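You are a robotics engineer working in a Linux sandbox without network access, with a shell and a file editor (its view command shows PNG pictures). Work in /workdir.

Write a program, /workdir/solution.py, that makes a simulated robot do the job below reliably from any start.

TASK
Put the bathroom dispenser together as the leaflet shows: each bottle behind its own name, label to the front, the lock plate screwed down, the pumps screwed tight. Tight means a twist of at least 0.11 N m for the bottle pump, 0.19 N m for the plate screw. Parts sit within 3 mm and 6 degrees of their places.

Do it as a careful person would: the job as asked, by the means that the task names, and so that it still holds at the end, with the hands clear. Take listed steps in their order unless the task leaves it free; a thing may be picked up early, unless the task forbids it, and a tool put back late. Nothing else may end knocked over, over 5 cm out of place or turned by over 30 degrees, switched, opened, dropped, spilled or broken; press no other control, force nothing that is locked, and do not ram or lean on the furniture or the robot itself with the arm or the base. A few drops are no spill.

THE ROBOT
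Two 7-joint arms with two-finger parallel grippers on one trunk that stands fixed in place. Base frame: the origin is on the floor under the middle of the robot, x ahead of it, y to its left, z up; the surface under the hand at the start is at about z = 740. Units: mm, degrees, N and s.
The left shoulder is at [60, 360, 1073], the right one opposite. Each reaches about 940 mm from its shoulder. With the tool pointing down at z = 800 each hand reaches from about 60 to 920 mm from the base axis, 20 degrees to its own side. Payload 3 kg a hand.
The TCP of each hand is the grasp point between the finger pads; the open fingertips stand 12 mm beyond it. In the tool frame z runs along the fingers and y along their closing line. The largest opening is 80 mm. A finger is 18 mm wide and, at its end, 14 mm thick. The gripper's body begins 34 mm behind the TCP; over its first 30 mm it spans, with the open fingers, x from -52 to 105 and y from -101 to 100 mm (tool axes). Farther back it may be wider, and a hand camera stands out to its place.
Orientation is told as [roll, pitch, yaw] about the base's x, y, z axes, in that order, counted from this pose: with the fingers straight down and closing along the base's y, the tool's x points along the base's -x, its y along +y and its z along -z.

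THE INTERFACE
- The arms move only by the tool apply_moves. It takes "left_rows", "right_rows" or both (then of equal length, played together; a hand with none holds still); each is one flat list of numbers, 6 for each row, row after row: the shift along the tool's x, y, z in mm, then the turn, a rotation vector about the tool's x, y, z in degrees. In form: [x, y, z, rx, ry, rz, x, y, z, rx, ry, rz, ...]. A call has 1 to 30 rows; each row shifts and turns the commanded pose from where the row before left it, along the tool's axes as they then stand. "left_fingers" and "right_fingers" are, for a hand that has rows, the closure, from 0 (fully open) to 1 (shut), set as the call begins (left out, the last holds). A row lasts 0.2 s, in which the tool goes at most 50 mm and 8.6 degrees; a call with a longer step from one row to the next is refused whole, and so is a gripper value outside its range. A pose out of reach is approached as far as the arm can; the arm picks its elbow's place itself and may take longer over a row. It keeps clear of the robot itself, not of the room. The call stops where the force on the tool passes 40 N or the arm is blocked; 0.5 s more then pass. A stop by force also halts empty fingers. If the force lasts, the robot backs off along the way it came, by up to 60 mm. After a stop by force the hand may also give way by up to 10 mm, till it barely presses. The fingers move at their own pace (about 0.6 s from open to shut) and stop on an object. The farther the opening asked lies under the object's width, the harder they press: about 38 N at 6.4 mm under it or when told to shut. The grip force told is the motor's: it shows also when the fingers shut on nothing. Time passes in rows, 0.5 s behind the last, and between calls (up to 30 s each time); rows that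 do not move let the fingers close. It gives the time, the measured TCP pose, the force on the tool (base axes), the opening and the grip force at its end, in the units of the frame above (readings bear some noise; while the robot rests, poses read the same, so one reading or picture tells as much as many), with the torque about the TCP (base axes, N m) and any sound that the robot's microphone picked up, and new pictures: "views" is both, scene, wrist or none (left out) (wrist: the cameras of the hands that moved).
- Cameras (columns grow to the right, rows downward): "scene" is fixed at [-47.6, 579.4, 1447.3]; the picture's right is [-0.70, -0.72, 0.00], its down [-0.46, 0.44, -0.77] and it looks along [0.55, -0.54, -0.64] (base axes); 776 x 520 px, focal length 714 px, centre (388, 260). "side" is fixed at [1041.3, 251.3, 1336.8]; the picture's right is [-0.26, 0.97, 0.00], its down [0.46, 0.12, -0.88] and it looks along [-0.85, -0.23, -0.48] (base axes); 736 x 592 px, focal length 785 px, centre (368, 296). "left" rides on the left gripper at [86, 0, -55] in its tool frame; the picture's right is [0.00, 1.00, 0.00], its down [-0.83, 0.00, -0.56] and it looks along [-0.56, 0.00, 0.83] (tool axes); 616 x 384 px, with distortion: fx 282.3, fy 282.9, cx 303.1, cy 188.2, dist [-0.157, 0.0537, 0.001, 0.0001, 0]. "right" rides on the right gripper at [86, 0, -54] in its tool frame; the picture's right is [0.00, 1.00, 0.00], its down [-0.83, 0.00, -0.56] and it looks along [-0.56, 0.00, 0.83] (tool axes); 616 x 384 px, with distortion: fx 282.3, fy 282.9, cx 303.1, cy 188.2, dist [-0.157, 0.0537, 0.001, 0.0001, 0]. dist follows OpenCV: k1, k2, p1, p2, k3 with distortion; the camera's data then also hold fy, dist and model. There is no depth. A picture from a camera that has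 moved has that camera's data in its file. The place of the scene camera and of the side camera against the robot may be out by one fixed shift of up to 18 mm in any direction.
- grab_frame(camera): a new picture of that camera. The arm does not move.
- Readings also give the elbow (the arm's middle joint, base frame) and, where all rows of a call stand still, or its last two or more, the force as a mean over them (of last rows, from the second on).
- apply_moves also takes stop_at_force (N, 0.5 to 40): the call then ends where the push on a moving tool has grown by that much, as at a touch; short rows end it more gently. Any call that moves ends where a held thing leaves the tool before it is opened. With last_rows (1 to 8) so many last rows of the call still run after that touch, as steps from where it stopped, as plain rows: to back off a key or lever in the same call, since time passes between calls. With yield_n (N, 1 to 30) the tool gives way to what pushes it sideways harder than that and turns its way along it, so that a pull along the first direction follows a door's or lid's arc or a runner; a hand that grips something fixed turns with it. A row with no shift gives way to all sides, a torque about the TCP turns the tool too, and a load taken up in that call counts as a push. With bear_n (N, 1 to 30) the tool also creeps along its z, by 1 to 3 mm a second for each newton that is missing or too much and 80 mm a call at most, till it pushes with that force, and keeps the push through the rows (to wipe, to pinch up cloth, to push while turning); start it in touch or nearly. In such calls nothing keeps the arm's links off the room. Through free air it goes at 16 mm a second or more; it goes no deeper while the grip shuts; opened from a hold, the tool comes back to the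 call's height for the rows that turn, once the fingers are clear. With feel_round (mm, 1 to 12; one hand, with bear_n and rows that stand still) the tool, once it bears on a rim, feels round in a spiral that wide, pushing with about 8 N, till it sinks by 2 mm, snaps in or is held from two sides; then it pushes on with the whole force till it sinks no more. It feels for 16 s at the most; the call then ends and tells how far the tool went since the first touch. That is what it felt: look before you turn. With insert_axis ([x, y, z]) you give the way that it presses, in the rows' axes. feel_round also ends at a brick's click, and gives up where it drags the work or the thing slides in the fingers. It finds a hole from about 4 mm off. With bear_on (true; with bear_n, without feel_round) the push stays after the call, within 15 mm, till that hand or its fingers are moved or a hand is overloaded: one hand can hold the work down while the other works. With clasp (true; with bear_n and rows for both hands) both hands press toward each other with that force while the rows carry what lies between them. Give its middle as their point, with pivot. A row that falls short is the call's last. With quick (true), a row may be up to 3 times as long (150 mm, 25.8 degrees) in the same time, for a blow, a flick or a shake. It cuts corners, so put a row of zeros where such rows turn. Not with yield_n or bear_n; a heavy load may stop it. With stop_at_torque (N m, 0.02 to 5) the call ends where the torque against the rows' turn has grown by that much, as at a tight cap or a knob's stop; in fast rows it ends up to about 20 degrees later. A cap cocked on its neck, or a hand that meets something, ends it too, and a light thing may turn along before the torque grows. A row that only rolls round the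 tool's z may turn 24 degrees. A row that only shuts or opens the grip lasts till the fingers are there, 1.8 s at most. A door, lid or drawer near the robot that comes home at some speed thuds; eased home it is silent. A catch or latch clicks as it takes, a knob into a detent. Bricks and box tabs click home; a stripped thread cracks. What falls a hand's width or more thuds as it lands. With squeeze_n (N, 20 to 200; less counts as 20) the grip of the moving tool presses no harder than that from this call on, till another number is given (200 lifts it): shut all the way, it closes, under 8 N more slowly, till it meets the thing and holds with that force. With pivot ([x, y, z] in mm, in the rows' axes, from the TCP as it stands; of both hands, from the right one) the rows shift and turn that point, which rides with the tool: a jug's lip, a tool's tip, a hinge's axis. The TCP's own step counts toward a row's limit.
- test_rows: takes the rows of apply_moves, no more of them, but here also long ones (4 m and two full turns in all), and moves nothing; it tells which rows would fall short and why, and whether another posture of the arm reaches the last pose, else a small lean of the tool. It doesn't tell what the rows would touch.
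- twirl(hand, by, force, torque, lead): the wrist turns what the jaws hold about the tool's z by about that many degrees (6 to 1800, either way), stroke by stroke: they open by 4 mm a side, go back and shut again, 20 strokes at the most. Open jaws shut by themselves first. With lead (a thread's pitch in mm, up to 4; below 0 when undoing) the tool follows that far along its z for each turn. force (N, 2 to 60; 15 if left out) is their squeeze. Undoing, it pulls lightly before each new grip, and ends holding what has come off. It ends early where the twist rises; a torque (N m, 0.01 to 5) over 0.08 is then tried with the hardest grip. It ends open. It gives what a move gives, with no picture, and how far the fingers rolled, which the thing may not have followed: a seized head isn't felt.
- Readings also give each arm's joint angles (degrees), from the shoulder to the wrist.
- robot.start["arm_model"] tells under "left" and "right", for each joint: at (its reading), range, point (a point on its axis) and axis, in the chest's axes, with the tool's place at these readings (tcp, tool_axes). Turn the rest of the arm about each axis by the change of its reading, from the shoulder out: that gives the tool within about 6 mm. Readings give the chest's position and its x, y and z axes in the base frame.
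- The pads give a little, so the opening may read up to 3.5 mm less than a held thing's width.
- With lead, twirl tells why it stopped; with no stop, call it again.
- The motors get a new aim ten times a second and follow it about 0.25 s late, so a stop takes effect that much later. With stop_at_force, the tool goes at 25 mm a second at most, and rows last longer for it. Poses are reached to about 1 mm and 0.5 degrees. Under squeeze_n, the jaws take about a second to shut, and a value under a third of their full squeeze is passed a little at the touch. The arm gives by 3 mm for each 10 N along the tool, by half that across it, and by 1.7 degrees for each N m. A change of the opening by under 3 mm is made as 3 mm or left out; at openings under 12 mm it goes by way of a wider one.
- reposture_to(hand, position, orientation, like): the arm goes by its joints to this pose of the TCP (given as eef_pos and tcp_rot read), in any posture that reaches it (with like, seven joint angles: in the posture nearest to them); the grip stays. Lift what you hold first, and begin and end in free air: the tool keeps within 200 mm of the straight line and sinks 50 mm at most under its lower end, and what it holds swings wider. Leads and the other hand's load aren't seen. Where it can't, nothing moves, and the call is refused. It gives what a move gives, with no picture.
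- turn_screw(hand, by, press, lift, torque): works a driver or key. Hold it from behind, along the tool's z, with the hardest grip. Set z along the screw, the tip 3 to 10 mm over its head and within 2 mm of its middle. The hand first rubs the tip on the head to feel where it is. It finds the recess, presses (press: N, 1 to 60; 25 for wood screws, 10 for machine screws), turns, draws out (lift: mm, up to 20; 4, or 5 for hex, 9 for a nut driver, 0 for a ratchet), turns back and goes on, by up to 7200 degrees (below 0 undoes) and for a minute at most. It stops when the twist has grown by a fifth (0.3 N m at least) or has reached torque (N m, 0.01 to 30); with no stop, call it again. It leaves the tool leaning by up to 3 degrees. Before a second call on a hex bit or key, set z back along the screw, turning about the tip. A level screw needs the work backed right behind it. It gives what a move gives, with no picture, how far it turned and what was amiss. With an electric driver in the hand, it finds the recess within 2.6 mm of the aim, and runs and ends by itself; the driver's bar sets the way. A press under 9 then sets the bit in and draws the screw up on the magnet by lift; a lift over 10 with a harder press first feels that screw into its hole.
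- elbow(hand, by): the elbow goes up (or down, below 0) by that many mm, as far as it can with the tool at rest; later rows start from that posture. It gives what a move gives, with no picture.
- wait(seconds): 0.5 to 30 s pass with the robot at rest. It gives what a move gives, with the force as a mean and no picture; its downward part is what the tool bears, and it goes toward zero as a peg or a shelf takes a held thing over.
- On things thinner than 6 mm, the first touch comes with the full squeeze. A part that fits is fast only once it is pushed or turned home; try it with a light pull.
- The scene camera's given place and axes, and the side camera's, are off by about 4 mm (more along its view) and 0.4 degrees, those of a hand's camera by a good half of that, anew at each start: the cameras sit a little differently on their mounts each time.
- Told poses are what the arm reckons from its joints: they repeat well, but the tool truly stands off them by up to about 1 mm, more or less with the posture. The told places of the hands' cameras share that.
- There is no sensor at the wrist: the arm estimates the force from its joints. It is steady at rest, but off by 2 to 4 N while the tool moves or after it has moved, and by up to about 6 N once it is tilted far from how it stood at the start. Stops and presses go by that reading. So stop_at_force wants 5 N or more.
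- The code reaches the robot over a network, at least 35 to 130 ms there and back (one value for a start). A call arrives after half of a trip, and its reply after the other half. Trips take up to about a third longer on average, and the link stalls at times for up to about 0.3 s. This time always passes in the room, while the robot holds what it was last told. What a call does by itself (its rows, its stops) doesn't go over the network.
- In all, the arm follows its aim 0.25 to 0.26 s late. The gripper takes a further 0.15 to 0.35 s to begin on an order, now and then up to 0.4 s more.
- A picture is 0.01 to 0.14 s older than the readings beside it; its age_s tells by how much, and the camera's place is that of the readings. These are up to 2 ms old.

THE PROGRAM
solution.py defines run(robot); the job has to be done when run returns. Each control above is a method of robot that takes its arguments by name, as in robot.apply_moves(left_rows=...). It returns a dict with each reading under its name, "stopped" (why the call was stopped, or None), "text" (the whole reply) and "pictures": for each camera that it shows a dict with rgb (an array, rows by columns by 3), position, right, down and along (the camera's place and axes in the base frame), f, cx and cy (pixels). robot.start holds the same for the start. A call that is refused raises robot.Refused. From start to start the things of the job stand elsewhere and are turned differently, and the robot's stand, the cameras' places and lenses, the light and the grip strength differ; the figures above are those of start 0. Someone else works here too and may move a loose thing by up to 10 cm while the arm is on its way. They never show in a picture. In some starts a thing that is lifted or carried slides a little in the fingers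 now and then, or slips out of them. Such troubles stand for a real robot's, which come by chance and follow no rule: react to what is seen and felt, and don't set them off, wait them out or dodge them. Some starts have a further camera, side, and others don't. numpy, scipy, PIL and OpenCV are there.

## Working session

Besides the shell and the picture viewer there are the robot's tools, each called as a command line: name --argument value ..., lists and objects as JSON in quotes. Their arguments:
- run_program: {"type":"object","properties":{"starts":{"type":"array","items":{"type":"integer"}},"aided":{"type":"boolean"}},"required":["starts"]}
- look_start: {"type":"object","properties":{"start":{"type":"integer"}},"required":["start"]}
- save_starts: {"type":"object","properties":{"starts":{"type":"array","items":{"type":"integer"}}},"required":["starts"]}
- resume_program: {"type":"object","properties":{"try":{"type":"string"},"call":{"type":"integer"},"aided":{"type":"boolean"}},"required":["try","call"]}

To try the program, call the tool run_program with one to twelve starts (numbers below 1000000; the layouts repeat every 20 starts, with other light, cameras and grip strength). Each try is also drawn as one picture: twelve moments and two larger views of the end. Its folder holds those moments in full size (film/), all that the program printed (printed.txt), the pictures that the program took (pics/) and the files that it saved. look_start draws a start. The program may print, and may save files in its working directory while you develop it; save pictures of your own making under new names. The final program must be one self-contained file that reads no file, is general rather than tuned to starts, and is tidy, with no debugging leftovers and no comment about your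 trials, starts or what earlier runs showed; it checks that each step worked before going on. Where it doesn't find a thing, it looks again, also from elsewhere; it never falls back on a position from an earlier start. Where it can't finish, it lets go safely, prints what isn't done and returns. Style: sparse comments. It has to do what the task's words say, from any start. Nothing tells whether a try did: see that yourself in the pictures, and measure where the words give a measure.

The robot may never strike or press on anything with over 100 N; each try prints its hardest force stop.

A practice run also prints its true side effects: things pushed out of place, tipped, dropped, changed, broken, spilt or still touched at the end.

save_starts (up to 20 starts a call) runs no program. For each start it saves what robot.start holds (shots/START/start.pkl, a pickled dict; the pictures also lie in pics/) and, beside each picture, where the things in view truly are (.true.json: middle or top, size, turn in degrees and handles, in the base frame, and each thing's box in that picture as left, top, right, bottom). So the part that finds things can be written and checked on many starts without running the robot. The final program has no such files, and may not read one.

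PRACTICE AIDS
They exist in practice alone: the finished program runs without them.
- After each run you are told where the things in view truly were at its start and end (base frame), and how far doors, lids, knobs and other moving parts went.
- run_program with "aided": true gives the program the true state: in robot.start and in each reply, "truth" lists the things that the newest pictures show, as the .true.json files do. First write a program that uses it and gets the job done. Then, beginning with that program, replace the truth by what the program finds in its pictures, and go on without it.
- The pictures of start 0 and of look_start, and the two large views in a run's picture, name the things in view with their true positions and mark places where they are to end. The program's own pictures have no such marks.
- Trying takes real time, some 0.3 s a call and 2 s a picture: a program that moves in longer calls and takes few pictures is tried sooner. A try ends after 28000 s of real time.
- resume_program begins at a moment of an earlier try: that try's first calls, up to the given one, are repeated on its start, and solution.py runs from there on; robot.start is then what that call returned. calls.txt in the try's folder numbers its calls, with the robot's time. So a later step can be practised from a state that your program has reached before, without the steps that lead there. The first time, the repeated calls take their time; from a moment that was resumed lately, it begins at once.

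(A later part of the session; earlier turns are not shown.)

```bash
cd /workdir; cat dev/src/a_head.py dev/src/b_arm.py dev/src/c_shapes.py
```

```text
"""Assembles the bathroom dispenser with two arms, guided by the hand cameras.

Lengths are in mm, angles in degrees. A pose is a pair (position, rotation matrix).
"""
import itertools
from collections import Counter, namedtuple
from functools import cached_property, lru_cache, partial

import cv2
import numpy as np
from scipy.spatial import ConvexHull
from scipy.spatial.transform import Rotation

X, Y, Z = np.eye(3)
DOWN = np.diag([-1.0, 1.0, -1.0])
STILL = [0.0] * 6


class Trouble(Exception):
    """A step did not go as planned."""


def vec(*values):
    return np.array(values, float)


def norm(v):
    return float(np.linalg.norm(v))


def unit(v):
    return v / np.linalg.norm(v, axis=-1, keepdims=True)


def wrap(angle, period=360.0):
    return (angle + period / 2) % period - period / 2


def spin(rotvec):
    return Rotation.from_rotvec(rotvec, degrees=True).as_matrix()


def rotvec_of(R):
    return Rotation.from_matrix(R).as_rotvec(degrees=True)


def heading(v):
    return float(np.degrees(np.arctan2(v[1], v[0])))


def at_height(p, z):
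    return vec(p[0], p[1], z)


def swing_between(a, b):
    """Rotation vector of the least turn that takes direction a to b."""
    axis = np.cross(a, b)
    return axis / max(norm(axis), 1e-9) * np.degrees(np.arctan2(norm(axis), a @ b))


def pointing(yaw, pitch=0.0):
    """Tool pointing down at this yaw, then tipped about its own closing line."""
    return spin(Z * yaw) @ spin(Y * pitch) @ DOWN


def swing_twist(R):
    swing = swing_between(-Z, R[:, 2])
    return swing, heading((spin(-swing) @ R @ DOWN)[:, 0])


def upright(p, yaw=0.0):
    return vec(*p), spin(Z * yaw)


def compose(a, b):
    return a[0] + a[1] @ b[0], a[1] @ b[1]


def inverse(a):
    return -a[1].T @ a[0], a[1].T


def carry(pose, points):
    return pose[0] + np.asarray(points) @ pose[1].T


def raised(pose, height):
    return pose[0] + Z * height, pose[1]


def drawn(tool, distance):
    """A tool's pose, moved up as steeply as it can without moving along its closing line."""
    p, R = tool
    return p + unit(Z - R[2, 1] * R[:, 1]) * distance, R


def backed(pose, distance):
    return pose[0] - pose[1][:, 2] * distance, pose[1]


def lattice(xs, ys, zs):
    return np.array(list(itertools.product(*map(np.atleast_1d, (xs, ys, zs)))), float)


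def ring(centre, radius, n=24):
    angle = np.arange(n) * 2 * np.pi / n
    return vec(*centre) + radius * np.column_stack([np.cos(angle), np.sin(angle), np.zeros(n)])


# ---------------------------------------------------------------- motion

class Chain:
    """Kinematics of one arm, for many poses at once."""
    STRETCHED = 30.0

    def __init__(self, model, chest):
        self.at = np.radians(model["at"])
        self.low, self.high = np.radians(model["range"]).T
        self.point = np.array(model["point"]) + chest
        self.axis = unit(np.array(model["axis"]))
        self.tcp = np.array(model["tcp"]) + chest
        self.tool = Rotation.from_matrix(np.array(model["tool_axes"]).T).as_matrix()

    def forward(self, q):
        R, t = np.tile(np.eye(3), (len(q), 1, 1)), np.zeros((len(q), 3))
        points, axes = [], []
        for j in range(7):
            points.append(R @ self.point[j] + t)
            axes.append(R @ self.axis[j])
            R = R @ Rotation.from_rotvec((q[:, j] - self.at[j])[:, None] * self.axis[j]).as_matrix()
            t = points[-1] - R @ self.point[j]
        return R @ self.tcp + t, R @ self.tool, np.stack(points, 1), np.stack(axes, 1)

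    def solve(self, p, R, seed, steps=30):
        """Joint angles near the seed, their least distance from a limit (-1 if none), the elbows."""
        q = np.radians(seed)
        for _ in range(steps):
            tip, tool, points, axes = self.forward(q)
            error = np.hstack([(p - tip) / 300, Rotation.from_matrix(R @ tool.transpose(0, 2, 1)).as_rotvec()])
            J = np.concatenate([np.cross(axes, tip[:, None] - points) / 300, axes], 2)
            step = (J @ np.linalg.solve(J.transpose(0, 2, 1) @ J + 1e-3 * np.eye(6), error[..., None]))[..., 0]
            step *= np.minimum(1, 0.5 / (np.abs(step).max(1, keepdims=True) + 1e-9))
            q = np.clip(q + step, self.low, self.high)
        room = np.degrees(np.minimum(q - self.low, self.high - q).min(1))
        room = np.minimum(room, np.degrees(q[:, 3]) - self.STRETCHED)
        return np.degrees(q), np.where(np.linalg.norm(error, axis=1) < 0.004, room, -1), points[:, 3]


class Arm:
    WRIST_MID = -45.0

    def __init__(self, link, name):
        self.link, self.name = link, name
        self.side = 1 if name == "left" else -1
        self.chain = Chain(link.now["arm_model"][name], vec(*link.now["chest position"]))
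        self.shoulder = self.chain.point[0]
        self.aim = self.pose
        self.aim_known = True

    def read(self, key):
        return self.link.now[f"{self.name}_{key}"]

    @property
    def pose(self):
        R = Rotation.from_euler("xyz", self.read("tcp_rot"), degrees=True).as_matrix() @ DOWN
        return vec(*self.read("eef_pos")), R

    @property
    def width(self):
        return self.read("width")

    def bearing(self, p, R):
        return heading(p - 207 * R[:, 2] - self.shoulder)

    def wrist_angle(self, p, R, near=WRIST_MID):
        """Rough angle of the last joint at this pose, with the elbow up."""
        return near + wrap(self.side * (swing_twist(R)[1] - self.bearing(p, R)) - near)

    def yaw_for(self, p, wrist):
        return heading(p - self.shoulder) + self.side * wrist

    def seed(self, p, R):
        return [-self.side * self.bearing(p, R), 5, 0, 115, 0, 60, self.wrist_angle(p, R)]

    def room(self, poses):
        """How far the joints stay from their limits at each pose; -1 if out of reach."""
        p, R = (np.array(v) for v in zip(*poses))
        return self.chain.solve(p, R, np.array([self.seed(*pose) for pose in poses]))[1]

    def path(self, start, goal, wrist, step, turn):
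        """Poses along a straight line, turning the way that the wrist has room for."""
        (p0, R0), (p1, R1) = start, goal
        (s0, t0), (s1, t1) = swing_twist(R0), swing_twist(R1)
        twist = wrap(t1 - t0)
        if abs(twist) > 25:
            change = self.wrist_angle(p1, R1) - self.wrist_angle(p0, R0, wrist)
            change = self.side * change + wrap(self.bearing(p1, R1) - self.bearing(p0, R0))
            twist = change + wrap(twist - change)
        n = max(1, int(np.ceil(max(norm(p1 - p0) / step, norm([twist, *(s1 - s0)]) / turn))))
        while True:
            poses = [(p0 + f * (p1 - p0), spin(s0 + f * (s1 - s0)) @ pointing(t0 + f * twist)) for f in np.arange(n + 1) / n]
            if max(norm(rotvec_of(a[1].T @ b[1])) for a, b in zip(poses, poses[1:])) <= turn + 0.01:
                return poses, wrist + self.side * twist
            n += 1

    def rows(self, goals, step=45.0, turn=8.4):
        rows, pose, wrist = [], self.aim, self.read("joint angles")[6]
        for goal in goals:
            poses, wrist = self.path(pose, goal, wrist, step, turn)
            if rows:
                rows.append(STILL)
            rows += [[*(a[1].T @ (b[0] - a[0])), *rotvec_of(a[1].T @ b[1])] for a, b in zip(poses, poses[1:])]
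            pose = goal
        return rows

    def play(self, rows, opening=None, **options):
        """Runs rows and keeps track of the commanded pose. Returns why they were stopped, or None."""
        if opening is not None:
            options[f"{self.name}_fingers"] = float(np.clip(1 - opening / 80, 0, 1))
        pivot = vec(*options.get("pivot", (0, 0, 0)))
        if "pivot" in options:
            options["pivot"] = pivot.tolist()
        for i in range(0, len(rows), 30):
            batch = rows[i:i + 30]
            reply = self.link.call("apply_moves", **{f"{self.name}_rows": [float(v) for r in batch for v in r]}, **options)
            p, R = self.aim
            for row in batch:
                turned = R @ spin(row[3:])
                p, R = p + R @ (vec(*row[:3]) + pivot) - turned @ pivot, turned
            self.aim = p, R
            short = "out of reach" in reply["text"]
            if reply["stopped"] or short or "bear_n" in options:
                self.aim, self.aim_known = self.pose, False
            if reply["stopped"] or short:
                return reply["stopped"] or "out of reach"
        return None

    def go(self, *goals, step=45.0, turn=8.4, rest=0, **options):
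        """Moves through free air."""
        why = self.play(self.rows(goals, step, turn) + [STILL] * rest, **options)
        if why:
            raise Trouble(f"the {self.name} arm was stopped: {why}")
        (p, R), (true_p, true_R) = self.aim, self.pose
        share = 0.3 if self.aim_known else 1.0
        self.aim = p + share * (true_p - p), R @ spin(share * rotvec_of(R.T @ true_R))
        self.aim_known = True

    def shift(self, by, **options):
        self.go((self.aim[0] + by, self.aim[1]), **options)

    def settle(self, pose, local=(0, 0, 0), tolerance=0.45):
        """Repeats the move to a pose till this point of the tool is where it should be."""
        for _ in range(4):
            self.go(pose, step=10.0)
            error = carry(pose, local) - carry(self.pose, local)
            if norm(error[:2]) < tolerance and abs(error[2]) < 2 * tolerance:
                break

    def sink(self, pose, force=10.0, step=5.0):
        """Moves gently to a pose. Returns whether it touched something on the way."""
        return bool(self.play(self.rows([pose], step, 2.0), stop_at_force=force))

    def grip(self, opening, squeeze=None):
        self.play([STILL], opening, **({"squeeze_n": squeeze} if squeeze else {}))
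        return self.width

    def roll(self, angle, step=23.0, **options):
        n = int(np.ceil(abs(angle) / step))
        return self.play([[0, 0, 0, 0, 0, angle / n]] * n, **options)

    def press(self, force, rows=3):
        """Bears on what is under the tool. Returns the height at which it rests."""
        self.play([STILL] * rows, bear_n=force)
        return self.pose[0][2]

    def twirl(self, angle, pitch):
        self.link.call("twirl", hand=self.name, by=angle, force=20, lead=pitch)
        self.aim, self.aim_known = self.pose, False

    def unwind(self, p, R):
        """Goes to a pose in free air with the elbow up."""
        q, room, _ = self.chain.solve(p[None], R[None], np.array([self.seed(p, R)]))
        angles = Rotation.from_matrix(R @ DOWN).as_euler("xyz", degrees=True)
        self.link.call("reposture_to", hand=self.name, position=p.tolist(), orientation=angles.tolist(), like=q[0].tolist())
        self.aim, self.aim_known = self.pose, False


class Link:
    """The robot's controls, and the latest readings."""

    def __init__(self, robot):
        self.robot, self.now = robot, robot.start

    def call(self, control, **arguments):
        try:
            self.now = getattr(self.robot, control)(**arguments)
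        except self.robot.Refused as refusal:
            raise Trouble(f"{control} was refused: {refusal}")
        return self.now


# ---------------------------------------------------------------- shapes

class Solid:
    """A convex piece of a thing. Its tone tells whether it is lighter (1) or darker (-1) than what is round it."""

    def __init__(self, corners, colour=None, tone=0, outlined=True):
        self.corners, self.colour, self.tone, self.outlined = np.array(corners, float), colour, tone, outlined
        planes = np.unique(ConvexHull(self.corners).equations.round(4), axis=0)
        self.normals, self.offsets = planes[:, :3], planes[:, 3]

    def distance(self, points):
        return (points @ self.normals.T + self.offsets).max(-1)

    def crossed(self, origin, points, far=1.0, grow=0.0):
        """Whether the rays from the origin to the points (times `far`) pass through it."""
        height = self.normals @ origin + self.offsets - grow
        slope = (points - origin) @ self.normals.T
        t = -height / np.where(np.abs(slope) < 1e-9, 1e-9, slope)
        enter, leave = np.where(slope < -1e-9, t, -np.inf).max(1), np.where(slope > -1e-9, t, np.inf).min(1)
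        return np.maximum(enter, 0) < np.minimum(leave, far)

    def surface(self, spacing):
        low, high = self.corners.min(0), self.corners.max(0)
        points = lattice(*[np.linspace(a, b, int((b - a) / spacing) + 2) for a, b in zip(low, high)])
        points = points[np.abs(self.distance(points)) < 0.6 * spacing]
        heights = points @ self.normals.T + self.offsets
        points = points - heights.max(1)[:, None] * self.normals[heights.argmax(1)]
        return np.vstack([self.corners, points[self.distance(points) < 0.5]])


def block(xs, ys, zs, *look, **options):
    return Solid(lattice(xs, ys, zs), *look, **options)


def rod(profile, *look, at=(0, 0), **options):
    """A solid of revolution along z from (z, radius) pairs."""
    return Solid(np.vstack([ring((*at, z), r) for z, r in profile]), *look, **options)


# How a thing can rest: its tilt, the height of its origin, the yaws that look different.
Stance = namedtuple("Stance", "tilt height yaws")
# The tool's pose in the thing's frame, the opening on the way there, the width then held. A rough grasp only serves to
# shift a thing. Where the shutting fingers drag the thing into line, `start` is the tool's pose before that.
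Grasp = namedtuple("Grasp", "pose opening width cost rough start", defaults=[0.0, False, None])
# Grasps across a fallen thing, at a station on its axis and drawn back from it. A lean above zero is toward its top.
Side = namedtuple("Side", "station opening width leans back", defaults=[(0,), 0.0])
# How far a thing may be off its expected pose: three shifts, three turns.
FLAT = vec(20, 20, 0, 0, 0, 20)
ROUND = vec(20, 20, 0, 0, 0, 0)
ASKEW = vec(20, 20, 8, 8, 8, 20)
FIRM = vec(0.7, 0.2, 0.3, 0.1, 0.3, 0.3)
SLID = vec(3, 0.2, 3, 0.2, 4, 0.3)
IN_OTHER_HAND = vec(4, 3, 4, 0.5, 4, 0.5)


class Model:
    """Solids, rims (closed lines with the tone inside them) and spots (colour, weight, points)."""

    def __init__(self, solids, rims=(), spots=(), stances=(), grasps=(), sides=(), squeeze=40, spacing=6.0,
                 standing=FLAT, in_hand=(SLID,), rolls=(0,)):
        self.solids, self.rims, self.spots, self.stances = solids, rims, spots, stances
        self.grasps, self.sides, self.squeeze, self.spacing = grasps, sides, squeeze, spacing
        self.standing, self.in_hand, self.rolls = standing, in_hand, rolls
        self.corners = np.vstack([solid.corners for solid in solids])
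        self.middle = (self.corners.min(0) + self.corners.max(0)) / 2

    @cached_property
    def tumbles(self):
        """The stances in which it can come down on other things, or beside the board."""
        tilt, _, yaws = self.stances[-1]
        along = np.eye(3)[np.ptp(self.corners @ tilt.T, axis=0).argmax()]
        stances = []
        for pitch, roll in itertools.product((0, 9, -9, 19, -19, 30, -30, 42, -42, 56, -56, 75, -75), self.rolls):
            R = spin(np.cross(along, Z) * pitch) @ spin(along * roll) @ tilt
            lowest = -(self.corners @ R[2]).min() - BOARD_THICKNESS
            heights = np.arange(lowest, 165 - self.middle @ R[2], 10 + 4 * bool(pitch))
            stances += [Stance(R, height, range(yaws.start, yaws.stop, max(yaws.step, 5))) for height in heights]
        return stances

    @cached_property
    def cloud(self):
        return np.vstack([solid.surface(self.spacing) for solid in self.solids])


class Thing:
    """A model at a pose. The pose is kept in the frame of the hand or thing that carries it, if any."""

    def __init__(self, model, pose, name="", found=True, carrier=None):
        self.model, self.local, self.name, self.found, self.carrier = model, pose, name, found, carrier
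        self.match = 0.0

    @property
    def pose(self):
        return compose(self.carrier.pose, self.local) if self.carrier else self.local

    @pose.setter
    def pose(self, pose):
        self.local = compose(inverse(self.carrier.pose), pose) if self.carrier else pose

    def pass_to(self, carrier):
        pose, self.carrier = self.pose, carrier
        self.pose = pose

    @property
    def held(self):
        return isinstance(self.carrier, Arm)

    @property
    def crosswise(self):
        return self.held and self.carrier.grasp.rough

    def rides_on(self, other):
        return isinstance(self.carrier, Thing) and (self.carrier is other or self.carrier.rides_on(other))

    @property
    def p(self):
        return self.pose[0]

    @property
    def R(self):
        return self.pose[1]

    @property
    def yaw(self):
        return heading(self.R[:, 0])

    @property
    def lies(self):
        return abs(self.R[2, 2]) < 0.7

    @property
    def fallen(self):
        """Whether it has to be stood up before it can be used."""
        return self.crosswise if self.held else self.R[2, 2] < 0.9

    @property
    def tipped(self):
        """Whether it rests on its side, and is to be gripped across."""
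        return bool(self.fallen and self.model.sides)

    @property
    def middle(self):
        return carry(self.pose, self.model.middle)

    @property
    def corners(self):
        return carry(self.pose, self.model.corners)

    @property
    def marks(self):
        """A few points all over it."""
        cloud = self.model.cloud
        return carry(self.pose, cloud[np.linspace(0, len(cloud) - 1, 40).astype(int)])

    def at(self, *local):
        return carry(self.pose, vec(*local))

    def seat(self, *local, yaw=0.0):
        """A place on it, which moves with it."""
        return Thing(None, upright(local, yaw), carrier=self)

    def contains(self, points, depth):
        local = carry(inverse(self.pose), points)
        return any(solid.distance(local).min() < -depth for solid in self.model.solids)

    def hides(self, origin, points, grow=0.0):
        back = inverse(self.pose)
        origin, points = carry(back, origin), carry(back, points)
        return np.any([solid.crossed(origin, points, grow=grow) for solid in self.model.solids], axis=0)


def rectangle(half_x, half_y, z):
    return vec((1, 1, 0), (-1, 1, 0), (-1, -1, 0), (1, -1, 0)) * (half_x, half_y, 0) + Z * z


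def border(half_x, half_y, z, n=(5, 12)):
    return np.vstack([lattice(np.linspace(-half_x, half_x, n[0]), (-half_y, half_y), z),
                      lattice((-half_x, half_x), np.linspace(-half_y, half_y, n[1]), z)])


def from_above(points, yaws, opening, width):
    """Grasps in the order of their points and yaws, the earlier ones preferred."""
    return [Grasp((vec(*p), pointing(yaw)), opening, width, i + 0.3 * (j // 2))
            for i, p in enumerate(points) for j, yaw in enumerate(yaws)]


FINGERTIP = 12.0
FINGER_ENDS = lattice((-9.5, 9.5), (-25, 25), FINGERTIP)
PALM = Solid(np.vstack([lattice((-19, 19), (-102, 102), (-110, -39)), lattice((-18, 18), (-97, 97), -34),
                        ring((0, 0, -97), 32, 8)]))
HAND_BODY = [block((-53, -19), (-16, 16), (-81, -45)), block((75, 108), (-13, 13), (-83, -47)),
             Solid(np.vstack([lattice(20, (-8, 8), (-102, -86)), lattice(80, (-8, 8), (-78, -62))])),
             rod([(-300, 62), (-150, 62), (-108, 46)]), block((-25, 25), (-88, 0), (-155, -108))]


@lru_cache(None)
def gripper(opening, whole=True):
    solids, inner = [], opening / 2
    for side in (1, -1):
        solids.append(block((-9.5, 9.5), (side * inner, side * (inner + 14.5)), (-8, FINGERTIP)))
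        solids.append(Solid(np.vstack([lattice((-10, 10), (side * inner, side * (inner + 15)), -4),
                                       lattice((-11, 11), (side * (inner + 6), side * (inner + 29)), -34)])))
    return Model(solids + [PALM] + HAND_BODY * whole, spacing=10.0)


STEEL = 2
LEVEL = np.eye(3)
TABLE_HEIGHT, BOARD_THICKNESS = 740.0, 10.0
BOARD_HALF = vec(140, 340)
STANDS = ((-70, -205), (-30, -295), (60, -225))
STAND_HEIGHT = 110.0
SCREW_HOLES = ((-100, 85), (-100, 145))
BLOCK_HEIGHT = 16.0
REST_HEIGHT = 12.0
POCKETS = (70.0, 0.0, -70.0)
POCKET_FLOOR, POCKET_RIM = 12.0, 38.0
POSTS = (122.0, -122.0)
POST_HEIGHT = 122.0
PLATE_THICKNESS = 5.0
BOTTLE_HEIGHT = 134.0

FIXTURES = Model(
    [rod([(0, 12), (STAND_HEIGHT, 12)], "grey", at=at) for at in STANDS]
    + [block((-112, -88), (73, 157), (0, BLOCK_HEIGHT), "wood")]
    + [block((-45, 5), (y - 5, y + 5), (0, REST_HEIGHT), "wood", outlined=False) for y in (-90, 90)], spacing=4.0)

BOARD = Model(
    FIXTURES.solids + [block((-140, 140), (-340, 340), (-BOARD_THICKNESS, 0), "board")],
    spots=[("wood", 1.0, border(132, 332, 0)), ("wood", -1.0, border(152, 352, 0))],
    stances=[Stance(LEVEL, 0, range(-32, 33, 4))])

LEAFLET = Model([Solid(np.vstack([lattice((152, 162), (-300, 300), -10), lattice((280, 290), (-300, 300), 260)]))],
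                spacing=14.0)

HOLDER = Model(
    [block((-42, 42), (-136.3, 136.3), (4, 10.5), "dark", -1)]
    + [block((-30, 30), (y - 30, y + 30), (10.5, POCKET_RIM), "dark", -1, outlined=False) for y in POCKETS]
    + [rod([(10.5, 8), (POST_HEIGHT, 8)], "grey", at=(0, y), outlined=False) for y in POSTS],
    rims=[(ring((0, y, POST_HEIGHT), 8.2), 1) for y in POSTS],
    spots=[("dark", 1.0, border(36, 130, 11)), ("dark", -1.0, border(50, 144, 4))],
    stances=[Stance(LEVEL, 0, range(-90, 90, 3))])
POST_TOP = Model([rod([(-2, 8), (0, 8)], outlined=False)], rims=[(ring((0, 0, 0), 8.2), 1), (ring((0, 0, 0), 2.7, 12), -1)])
NAME_TAG = lattice(-30, np.arange(-22, 23, 2), (16, 19, 22, 25))

PLATE = Model(
    [block((-22, 22), (-134, 134), (0, PLATE_THICKNESS), "light", outlined=False)],
    rims=[(rectangle(22, 134, PLATE_THICKNESS), 1)]
    + [(ring((0, y, PLATE_THICKNESS), 13), -1) for y in POCKETS]
    + [(ring((0, y, PLATE_THICKNESS), 2.75, 12), -1) for y in POSTS],
    spots=[("light", 1.0, border(18, 130, 6)), ("light", -0.6, border(28, 140, 6)),
           ("light", -0.4, np.vstack([ring((0, y, 6), 7, 4) for y in POCKETS]))],
    stances=[Stance(LEVEL, height, range(-90, 90, 3)) for height in (REST_HEIGHT, 0)],
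    grasps=from_above([(0, 0, 10), (0, 0, 12.7)], (90, -90), 60, 44)
    + [Grasp((vec(0, y, z), spin(X * lean) @ pointing(yaw)), 60, 44, abs(y) / 50 + abs(lean) / 20, True)
       for y in (0, 35, -35, 70, -70, 105, -105) for z, lean in ((8, 0), (12.7, 0), (8, 35), (8, -35)) for yaw in (90, -90)]
    + [Grasp((vec(-19 * np.sin(np.radians(roll)), y, 2.5), spin(Y * -roll) @ pointing(yaw)), 24, 5, 2 + abs(y) / 50, True)
       for y in (35, -35, 105, -105) for roll in (90, -90) for yaw in (90, -90)],
    in_hand=(FIRM, SLID), rolls=(0, 25, -25, 55, -55, 90))
HOLE = Model([rod([(-1, 5), (0, 5)], outlined=False)], rims=[(ring((0, 0, 0), 2.9, 16), -1)])


def bottle_model(colour):
    walls = [lattice((-a, a), (-b, b), (2.5, 107)) for a, b in ((24.8, 23), (23, 24.8))]
    body = np.vstack(walls + [rectangle(23, 23, z) for z in (0, 109)])
    return Model(
        [Solid(body, colour), rod([(109, 12.3), (BOTTLE_HEIGHT, 12.3)], colour)],
        rims=[(ring((0, 0, BOTTLE_HEIGHT), 8.9), -1)],
        spots=[(colour, 0.6, border(20, 20, 102, (3, 3))), (colour, 0.4, border(20, 20, 24, (3, 3))),
               (colour, -0.4, border(32, 32, 102, (4, 4))), (colour, -0.4, border(32, 32, 24, (4, 4)))],
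        stances=[Stance(LEVEL, 0, range(0, 90, 6)), Stance(spin(Y * 90), 25, range(0, 360, 6))],
        grasps=from_above([(0, 0, 104)], (90, -90, 0, 180), 66, 50), rolls=(0, 30, -30),
        sides=[Side(95, 66, 50, (45, 35, 55), 10), Side(60, 66, 50, (0, 25, -25), 14), Side(25, 66, 50, (0, -25), 14)])


BOTTLES = {name: bottle_model(colour)
           for name, colour in (("shampoo", "orange"), ("shower gel", "green"), ("lotion", "light"))}
MOUTH = Model([rod([(-2, 12.3), (0, 12.3)], outlined=False)], rims=[(ring((0, 0, 0), 8.9), -1)])
SIDES = (0, 90, 180, 270)
LABEL = lattice(-25, np.arange(-17, 18), np.arange(43, 86)).reshape(35, 43, 3)

# A pump's origin is where its collar is gripped, and its nozzle points along -x.
PUMP_STANDING, PUMP_LOOSE, PUMP_TIGHT = 3.0, 9.5, 3.0
PUMP_TUBE = 108.0
PUMP_PITCH, PUMP_TURNS = 3.0, 2
NOZZLE = Model([block((-29.5, -10), (-3.5, 3.5), (21, 28))])
PUMP = Model(
    [rod([(17, 10.5), (27.7, 10.5), (29, 9)], "dark", -1), rod([(3, 5), (17, 5)], "grey", outlined=False),
     rod([(-16, 16.5), (2, 16.5), (3, 15.3)], "dark", -1), rod([(-36, 7.25), (-16, 7.25)], "light", 1),
     rod([(-PUMP_TUBE, 2.75), (-36, 2.75)], "light", 1), block((-29.5, 0), (-3.5, 3.5), (21, 28), "dark", -1)],
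    spots=[("dark", 0.4, lattice((-12, 0, 12), 0, (-12, -2))), ("grey", 0.3, lattice((-6, 6), 0, (20, 26))),
           ("dark", 0.2, lattice((-19, -22, -25, -28), 0, 24.5)), ("grey", 0.6, lattice(0, 0, np.arange(-104, -20, 8))),
           ("grey", -0.4, lattice((-9, 9), 0, np.arange(-104, -40, 16))), ("dark", -0.5, lattice((-24, 24), 0, (-12, -2)))],
    stances=[Stance(spin(Y * 90) @ spin(Z * roll), 16.5, range(0, 360, 3)) for roll in (115, -115)],
    grasps=from_above([(0, 0, 0)], (0, 180, 20, 200, -20, 160), 50, 33)
    + [Grasp((0 * Z, spin(Y * lean) @ pointing(yaw)), 50, 33, lean / 8) for lean in (15, 25) for yaw in (0, 180)],
    sides=[Side(-5, 50, 33, (45, 35, 55, 0), 3)],
    squeeze=30, spacing=4.0, standing=ROUND, in_hand=(FIRM, SLID), rolls=(0, 115, 230))

# A screw's origin is the top of its head.
SCREW_LENGTH, SCREW_HEAD, SCREW_LOOSE = 16.0, 4.0, 9.0
SCREW_PITCH = 0.8
SCREW = Model(
    [rod([(-SCREW_HEAD, 4.5), (-0.6, 4.5), (0, 4)], "steel"),
     rod([(-SCREW_LENGTH, 1.6), (1 - SCREW_LENGTH, 2.3), (-SCREW_HEAD, 2.3)], "steel", STEEL)],
    rims=[(ring((0, 0, 0), 4.3), STEEL)],
    spots=[("steel", 0.5, lattice(0, (-3, 0, 3), -2)), ("steel", 0.5, lattice(0, 0, (-6, -10, -14))),
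           ("steel", -0.5, lattice(0, (-6, 6), (-10, -14))),
           ("steel", -0.5, vec((0, 0, 4), (0, 8, -2), (0, -8, -2), (0, 0, -20)))],
    stances=[Stance(spin(Y * 78), 5.2, range(0, 360, 12))],
    grasps=from_above([(0, 0, 8.7)], [yaw + half for yaw in range(0, 180, 30) for half in (0, 180)], 20, 9),
    sides=[Side(3.5, 20, 9)], squeeze=30, spacing=2.0, standing=ROUND, in_hand=(vec(2, 0.2, 0.3, 0, 0, 0), SLID))

# The driver's origin is the end of its handle, which is a little flatter along x.
DRIVER_TIP = vec(0, 0, 204)
DRIVER = Model(
    [Solid(rod(profile).corners * (0.94, 1, 1), *look) for profile, *look in (
        ([(0, 9), (4, 14.3), (11, 16.5), (17.5, 16.7)], "yellow"), ([(17.5, 16.7), (48, 16.5), (78, 13)], "dark", -1),
        ([(78, 13), (96, 13.5), (102, 10.5), (105.5, 7.5)], "yellow"))]
    + [rod([(105.5, 2.7), (197.5, 2.7), (DRIVER_TIP[2], 0.3)], "grey")],
    spots=[("yellow", 0.4, lattice(0, (-8, 0, 8), (6, 13))), ("yellow", 0.4, lattice(0, (-6, 0, 6), (86, 98))),
           ("dark", 0.4, lattice(0, (-8, 8), (32, 50, 68))), ("grey", 0.3, lattice(0, 0, np.arange(115, 200, 12))),
           ("dark", -0.3, lattice(0, (-24, 24), (32, 50, 68)))],
    stances=[Stance(spin(Y * 92.8), 16.8, range(0, 360, 3))],
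    grasps=[Grasp((Z * 26, spin(Z * roll)), 56, 30) for roll in (90, 270)],
    sides=[Side(92, 50, 27, (0, 20, -20), 1)], squeeze=60, spacing=4.0)
BIT = Model([rod([(-40, 2.7), (-10.5, 2.7)], tone=-1), rod([(-10.5, 2.7), (-6.5, 2.7), (-0.5, 0.3)], tone=-1)])
```

```bash
cd /workdir; cat dev/src/d_vision.py
```

```text
# ---------------------------------------------------------------- vision

# log(green / red) and log(blue / green), counted from the board's wood
HUES = {"wood": (0, 0), "shadow": (-0.08, -0.15), "plain": (0.21, 0.37), "table": (0.41, 0.28),
        "green": (0.66, 0.15), "orange": (-0.17, -0.42), "yellow": (0.15, -0.24)}
PAD_THICKNESS = 9.4
GOOD_MATCH, SURE_MATCH = 0.45, 0.75
PRINTED = 0.09


def ramp(value, low, high):
    return np.clip((value - low) / (high - low), 0, 1)


def sample(image, pixels):
    shape = pixels.shape[:-1]
    flat = np.float32(pixels).reshape(-1, 2)
    pad = np.vstack([flat, np.zeros((256 - len(flat) % 256, 2), np.float32)]).reshape(-1, 256, 2)
    values = cv2.remap(image, pad, None, cv2.INTER_LINEAR, borderMode=cv2.BORDER_REPLICATE)
    return values.reshape(-1, *image.shape[2:])[:len(flat)].reshape(shape + image.shape[2:])


def camera_pose(picture):
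    axes = np.column_stack([picture[k] for k in ("right", "down", "along")])
    return vec(*picture["position"]), Rotation.from_matrix(axes).as_matrix()


class Lens:
    """One hand's camera, with what is learned about it: the error of its mount, and how it sees the wood."""

    def __init__(self, picture, tool):
        self.mount = compose(inverse(tool), camera_pose(picture))
        self.focal, self.centre = vec(picture["f"], picture.get("fy", picture["f"])), vec(picture["cx"], picture["cy"])
        self.distortion = picture.get("dist", [0] * 5)
        self.size = vec(*picture["rgb"].shape[1::-1])
        self.error = np.zeros(6)
        self.wood = None

    def project(self, local):
        depth = np.maximum(local[..., 2], 0.4 * np.linalg.norm(local, axis=-1))
        x, y = local[..., 0] / depth, local[..., 1] / depth
        k1, k2, p1, p2, k3 = self.distortion
        r2 = x * x + y * y
        gain = 1 + r2 * (k1 + r2 * (k2 + r2 * k3))
        x, y = x * gain + 2 * p1 * x * y + p2 * (r2 + 2 * x * x), y * gain + p1 * (r2 + 2 * y * y) + 2 * p2 * x * y
        return np.stack([x, y], -1) * self.focal + self.centre


class Sight:
    """What a hand's camera takes in with the tool at a pose. `moving` maps things in the way to their poses."""

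    def __init__(self, lens, tool, opening, moving):
        self.lens, self.opening = lens, opening
        self.hand = Thing(gripper(round(opening), False), tool)
        self.moving = {thing: Thing(thing.model, pose) for thing, pose in moving.items()}

    @property
    def eye(self):
        return compose(compose(self.hand.pose, self.lens.mount), (self.lens.error[:3], spin(self.lens.error[3:])))

    def project(self, points):
        origin, axes = self.eye
        return self.lens.project((points - origin) @ axes)

    def framed(self, pixels, margin=3):
        return np.all((pixels > margin) & (pixels < self.lens.size - margin), axis=-1)

    def blinds(self, others, subject=None):
        moving = [copy for thing, copy in self.moving.items() if thing is not subject]
        return [self.hand, *moving, *(thing for thing in others if thing is not subject)]

    def sees(self, points, others=(), subject=None, grow=1.0):
        seen, origin = self.framed(self.project(points)), self.eye[0]
        for thing in self.blinds(others, subject):
            if seen.any():
                seen[seen] = ~thing.hides(origin, points[seen], grow)
        return seen


class View(Sight):
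    """A picture, with a map for each colour."""

    def __init__(self, picture, lens, tool, opening, moving):
        super().__init__(lens, (tool[0], camera_pose(picture)[1] @ lens.mount[1].T), opening, moving)
        smooth = cv2.GaussianBlur(np.float32(picture["rgb"]), (0, 0), 0.8) + 3
        red, green, blue = smooth.transpose(2, 0, 1)
        warm = (green > 0.6 * red) & (green < 0.88 * red) & (blue > 0.45 * green) & (blue < 0.78 * green) & (red > 50)
        if lens.wood is None or warm.mean() > 0.2:
            lens.wood = np.median(smooth[warm], axis=0) if warm.any() else vec(150, 115, 74)
        self.rgb = np.float32(smooth / lens.wood[1])
        logs = np.log(smooth / lens.wood)
        self.shade = np.float32(logs[..., 1])
        a, b = logs[..., 1] - logs[..., 0], logs[..., 2] - logs[..., 1]
        cost = np.stack([2 * (a - u) ** 2 + (b - v) ** 2 for u, v in HUES.values()]) / 0.04
        odds = np.exp(cost.min(0) - cost)
        black, hues = ramp(-self.shade, 1.1, 1.5), dict(zip(HUES, odds / odds.sum(0)))
        maps = {name: share * (1 - black) for name, share in hues.items()}
        maps["steel"] = hues["plain"] + hues["table"]
        maps["wood"] += maps.pop("shadow")
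        maps["dark"] = np.maximum(maps["plain"] * ramp(-self.shade, 0.0, 0.5), black)
        maps["light"] = maps["plain"] * ramp(self.shade, -0.3, 0.15)
        maps["grey"] = maps["plain"] + black
        self.maps = {name: np.float32(share) for name, share in maps.items()}

    def open_area(self, others, colour, level):
        """Where the picture can show a colour at a height: not behind known things, nor in front of like ones."""
        area = np.ones(self.shade.shape, np.uint8)
        for thing in self.blinds(others):
            for solid in thing.model.solids:
                corners = carry(thing.pose, solid.corners)
                if not alike(solid.colour, colour):
                    if corners[:, 2].max() < level:
                        continue
                    corners[:, 2] = np.maximum(corners[:, 2], level)
                pixels = self.project(np.vstack([corners, (corners + corners[::-1]) / 2]))
                if solid is not PALM and self.framed(pixels, -150).any():
                    cv2.fillConvexPoly(area, cv2.convexHull(np.int32(pixels)), 0)
        return np.float32(cv2.erode(area, np.ones((3, 3), np.uint8)))


def alike(colour, other):
    pair = {colour, other}
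    return colour in (None, other) or pair <= {"light", "grey", "dark", "steel"} and pair != {"light", "dark"}


def share_of(colour, points, views, others=(), subject=None):
    """The colour's share at those of the points that the views show."""
    shares = [sample(view.maps[colour], view.project(points))[view.sees(points, others, subject)] for view in views]
    return np.concatenate(shares)


def lettering(view, points):
    """How much dark print a grid of points shows."""
    patch = sample(view.shade, view.project(points))
    return float(np.percentile(cv2.morphologyEx(patch, cv2.MORPH_BLACKHAT, np.ones((9, 9))), 92))


def search(model, stances, views, centre, half, others, fineness=50):
    """Slides the model's spots over the level plane through `centre`. Returns three (score, pose) for each stance."""
    colours, weights, points = zip(*[(colour, weight / len(points), point)
                                     for colour, weight, points in model.spots for point in points])
    radius = np.linalg.norm(points, axis=1).max()
    cell = float(np.clip(radius / fineness, 1.5, 5))
    pad = int(radius / cell) + 2
    nx, ny = (2 * int(h / cell) + 1 for h in half)
    grid = lattice(np.arange(nx + 2 * pad) - nx // 2 - pad, np.arange(ny + 2 * pad) - ny // 2 - pad, 0) * cell
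    grid = grid.reshape(nx + 2 * pad, -1, 3) + centre

    @lru_cache(None)
    def layer(colour, z):
        total, count = 0.03, 0.1
        for view in views:
            pixels = view.project(grid + Z * z)
            seen = sample(view.open_area(others, colour, centre[2] + z), pixels) * view.framed(pixels)
            total, count = total + seen * sample(view.maps[colour], pixels), count + seen
        return np.float32(total / count)

    found = []
    for tilt, height, yaws in stances:
        tilted = np.array(points) @ tilt.T
        layers = [np.float32(weight) * layer(colour, 3 * round((height + z) / 3)) for colour, weight, z in zip(colours, weights, tilted[:, 2])]
        scores = np.zeros((len(yaws), nx, ny), np.float32)
        for score, yaw in zip(scores, yaws):
            for values, (i, j) in zip(layers, np.int32(np.rint(pad + tilted @ spin(Z * yaw)[:2].T / cell)).tolist()):
                score += values[i:i + nx, j:j + ny]
        top = scores.max(0)
        found.append([])
        for _ in range(3):
            i, j = np.unravel_index(top.argmax(), top.shape)
            found[-1].append((top[i, j], (grid[i + pad, j + pad] + Z * height, spin(Z * yaws[scores[:, i, j].argmax()]) @ tilt)))
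            cv2.circle(top, (int(j), int(i)), 4, -9, -1)
    return found


def outline(thing, view, others=()):
    """Visible points of a thing's edges in its own frame, their outward directions in the picture, their tones."""
    pose = thing.pose
    to_camera = compose(inverse(view.eye), pose)
    eye = inverse(to_camera)[0]
    loops = [(rim, tone, None) for rim, tone in thing.model.rims]
    for solid in thing.model.solids:
        local = carry(to_camera, solid.corners)
        if solid.outlined and local[:, 2].min() > 5:
            hull = cv2.convexHull(np.float32(1000 * local[:, :2] / local[:, 2:]), returnPoints=False)[:, 0]
            loops.append((solid.corners[hull], solid.tone, solid))
    found = [(np.zeros((0, 3)), np.zeros((0, 2)), np.zeros(0))]
    for loop, tone, owner in loops:
        loop = np.vstack([loop, loop[:1]])
        pixels = view.lens.project(carry(to_camera, loop))
        run = np.concatenate([[0], np.cumsum(np.linalg.norm(np.diff(pixels, axis=0), axis=1))])
        n = int(np.clip(run[-1] / 3, 16, 150))
        marks = (np.arange(n) + 0.5) / n * run[-1]
        points, before, after = (np.column_stack([np.interp((marks + d) % run[-1], run, loop[:, k]) for k in range(3)])
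                                 for d in (0, -1, 1))
        along = unit(view.lens.project(carry(to_camera, after)) - view.lens.project(carry(to_camera, before)) + 1e-9)
        turning = np.sign(np.sum(pixels[:-1, 0] * pixels[1:, 1] - pixels[1:, 0] * pixels[:-1, 1]))
        keep = np.ones(n, bool)
        for solid in thing.model.solids:
            if solid is not owner:
                same = owner is not None and solid.colour == owner.colour
                keep &= ~solid.crossed(eye, points, far=9 if same else 1, grow=0.6 if same else -0.3)
        found.append((points[keep], turning * along[keep, ::-1] * (1, -1), np.full(keep.sum(), tone)))
    points, outward, tones = (np.concatenate(column) for column in zip(*found))
    seen = view.sees(carry(pose, points), others, thing)
    return points[seen], outward[seen], tones[seen]


def seams(view):
    """The outline of the lines where the black pads meet the fingers."""
    y = view.opening / 2 + PAD_THICKNESS
    points = np.vstack([lattice(np.linspace(-7, 6, 16), (-y, y), -5), lattice(9, (-y, y), np.linspace(-3, 8, 16))])
    ahead = points + np.repeat([X, -Z], 32, axis=0)
    along = unit(view.project(carry(view.hand.pose, ahead)) - view.project(carry(view.hand.pose, points)))
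    across = along[:, ::-1] * (1, -1)
    return points, across * np.sign(across[:, :1] * points[:, 1:2]), -np.ones(len(points))


def nearest_edges(view, pixels, outward, tones, reach):
    """For each outline point: how far off the likeliest edge lies, and how strong it is."""
    steps = np.arange(-reach - 1, reach + 1.01, 0.5)
    profiles = [sample(image, pixels[:, None] + steps[:, None] * outward[:, None]) for image in (view.rgb, view.maps["steel"])]
    drop, steel = (profile[:, :-2] - profile[:, 2:] for profile in profiles)
    contrast = np.linalg.norm(drop, axis=-1)
    strength = np.select([tones[:, None] == tone for tone in (1, -1, STEEL)],
                         [1.3 * drop[..., 2], -0.8 * (drop[..., 0] + drop[..., 1]), steel + contrast / 4], contrast)
    left, middle, right = strength[:, :-2], strength[:, 1:-1], strength[:, 2:]
    peaks = np.where((middle >= left) & (middle >= right), np.maximum(middle, 0), 0)
    k = (np.sqrt(peaks) * np.exp(-0.5 * (steps[2:-2] / reach) ** 2)).argmax(1)
    rows = np.arange(len(k))
    left, middle, right = left[rows, k], middle[rows, k], right[rows, k]
    between = np.clip((right - left) / (2 * (2 * middle - left - right) + 1e-6), -0.5, 0.5)
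    return steps[2:-2][k] + 0.5 * between, peaks[rows, k]


def fit(thing, views, others=(), play=FLAT, frame=LEVEL, reaches=(6, 4, 3, 2, 2), lens=None):
    """Moves a thing till its edges lie on those in the views. Returns how well they match, from 0 to 1.

    `play` is how far it may shift and turn along the frame's axes. With `lens`, that one's mount is corrected too.
    """
    p, R = thing.pose
    spread = np.concatenate([play, [2, 2, 4, 0.3, 0.3, 0.3] if lens else []])
    free = np.flatnonzero(spread)
    x = np.concatenate([np.zeros(6), lens.error if lens else []])

    def misses(x):
        thing.pose = p + frame @ x[:3], spin(frame @ x[3:6]) @ R
        if lens:
            lens.error = x[6:].copy()
        return np.concatenate([((view.project(carry(owner.pose, points)) - edges) * outward).sum(1)
                               for owner, view, points, outward, edges in pairs])

    for reach in reaches:
        seen = [(thing, view, *outline(thing, view, others)) for view in views]
        count = sum(len(entry[2]) for entry in seen)
        if lens:
            seen += [(view.hand, view, *seams(view)) for view in views]
        pairs, weights = [], []
        for owner, view, points, outward, tones in seen:
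            world = carry(owner.pose, points)
            near = 170 / np.linalg.norm(world - view.eye[0], axis=1, keepdims=True)
            pixels, zoom = view.project(world), np.clip(near, 1, 3 if owner is thing else 1)
            offset, strength = nearest_edges(view, pixels, outward * zoom, tones, reach)
            pairs.append((owner, view, points, outward / zoom, pixels + offset[:, None] * outward * zoom))
            weights.append(ramp(strength, 0.02, 0.10))
        weights, miss = np.concatenate(weights), misses(x)
        J = np.column_stack([(misses(x + 0.01 * np.eye(len(x))[k]) - miss) / 0.01 for k in free])
        step, stiffness = np.zeros(len(free)), spread[free] ** -2.0
        for _ in range(6):
            w = weights / (1 + ((miss + J @ step) / (0.3 * reach)) ** 2)
            step = -np.linalg.solve(J.T * w @ J + np.diag(stiffness), J.T * w @ miss + stiffness * x[free])
        x[free] += step
        good = weights * (np.abs(misses(x)) < 1.2)
    colours = [share for colour, weight, points in thing.model.spots if weight > 0
               for share in share_of(colour, carry(thing.pose, points), views, others, thing)]
    thing.match = good[:count].sum() / max(count, 10) * ramp((sum(colours) + 0.3) / (len(colours) + 1), 0.08, 0.3)
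    return thing.match


def centre_of(model, guess, view, name):
    """Where the round top of a post or a neck is."""
    top = Thing(model, upright(guess), name)
    if fit(top, [view], (), vec(4, 4, 0, 0, 0, 0)) < GOOD_MATCH:
        raise Trouble(f"the {name} does not show where it should")
    return top.p
```

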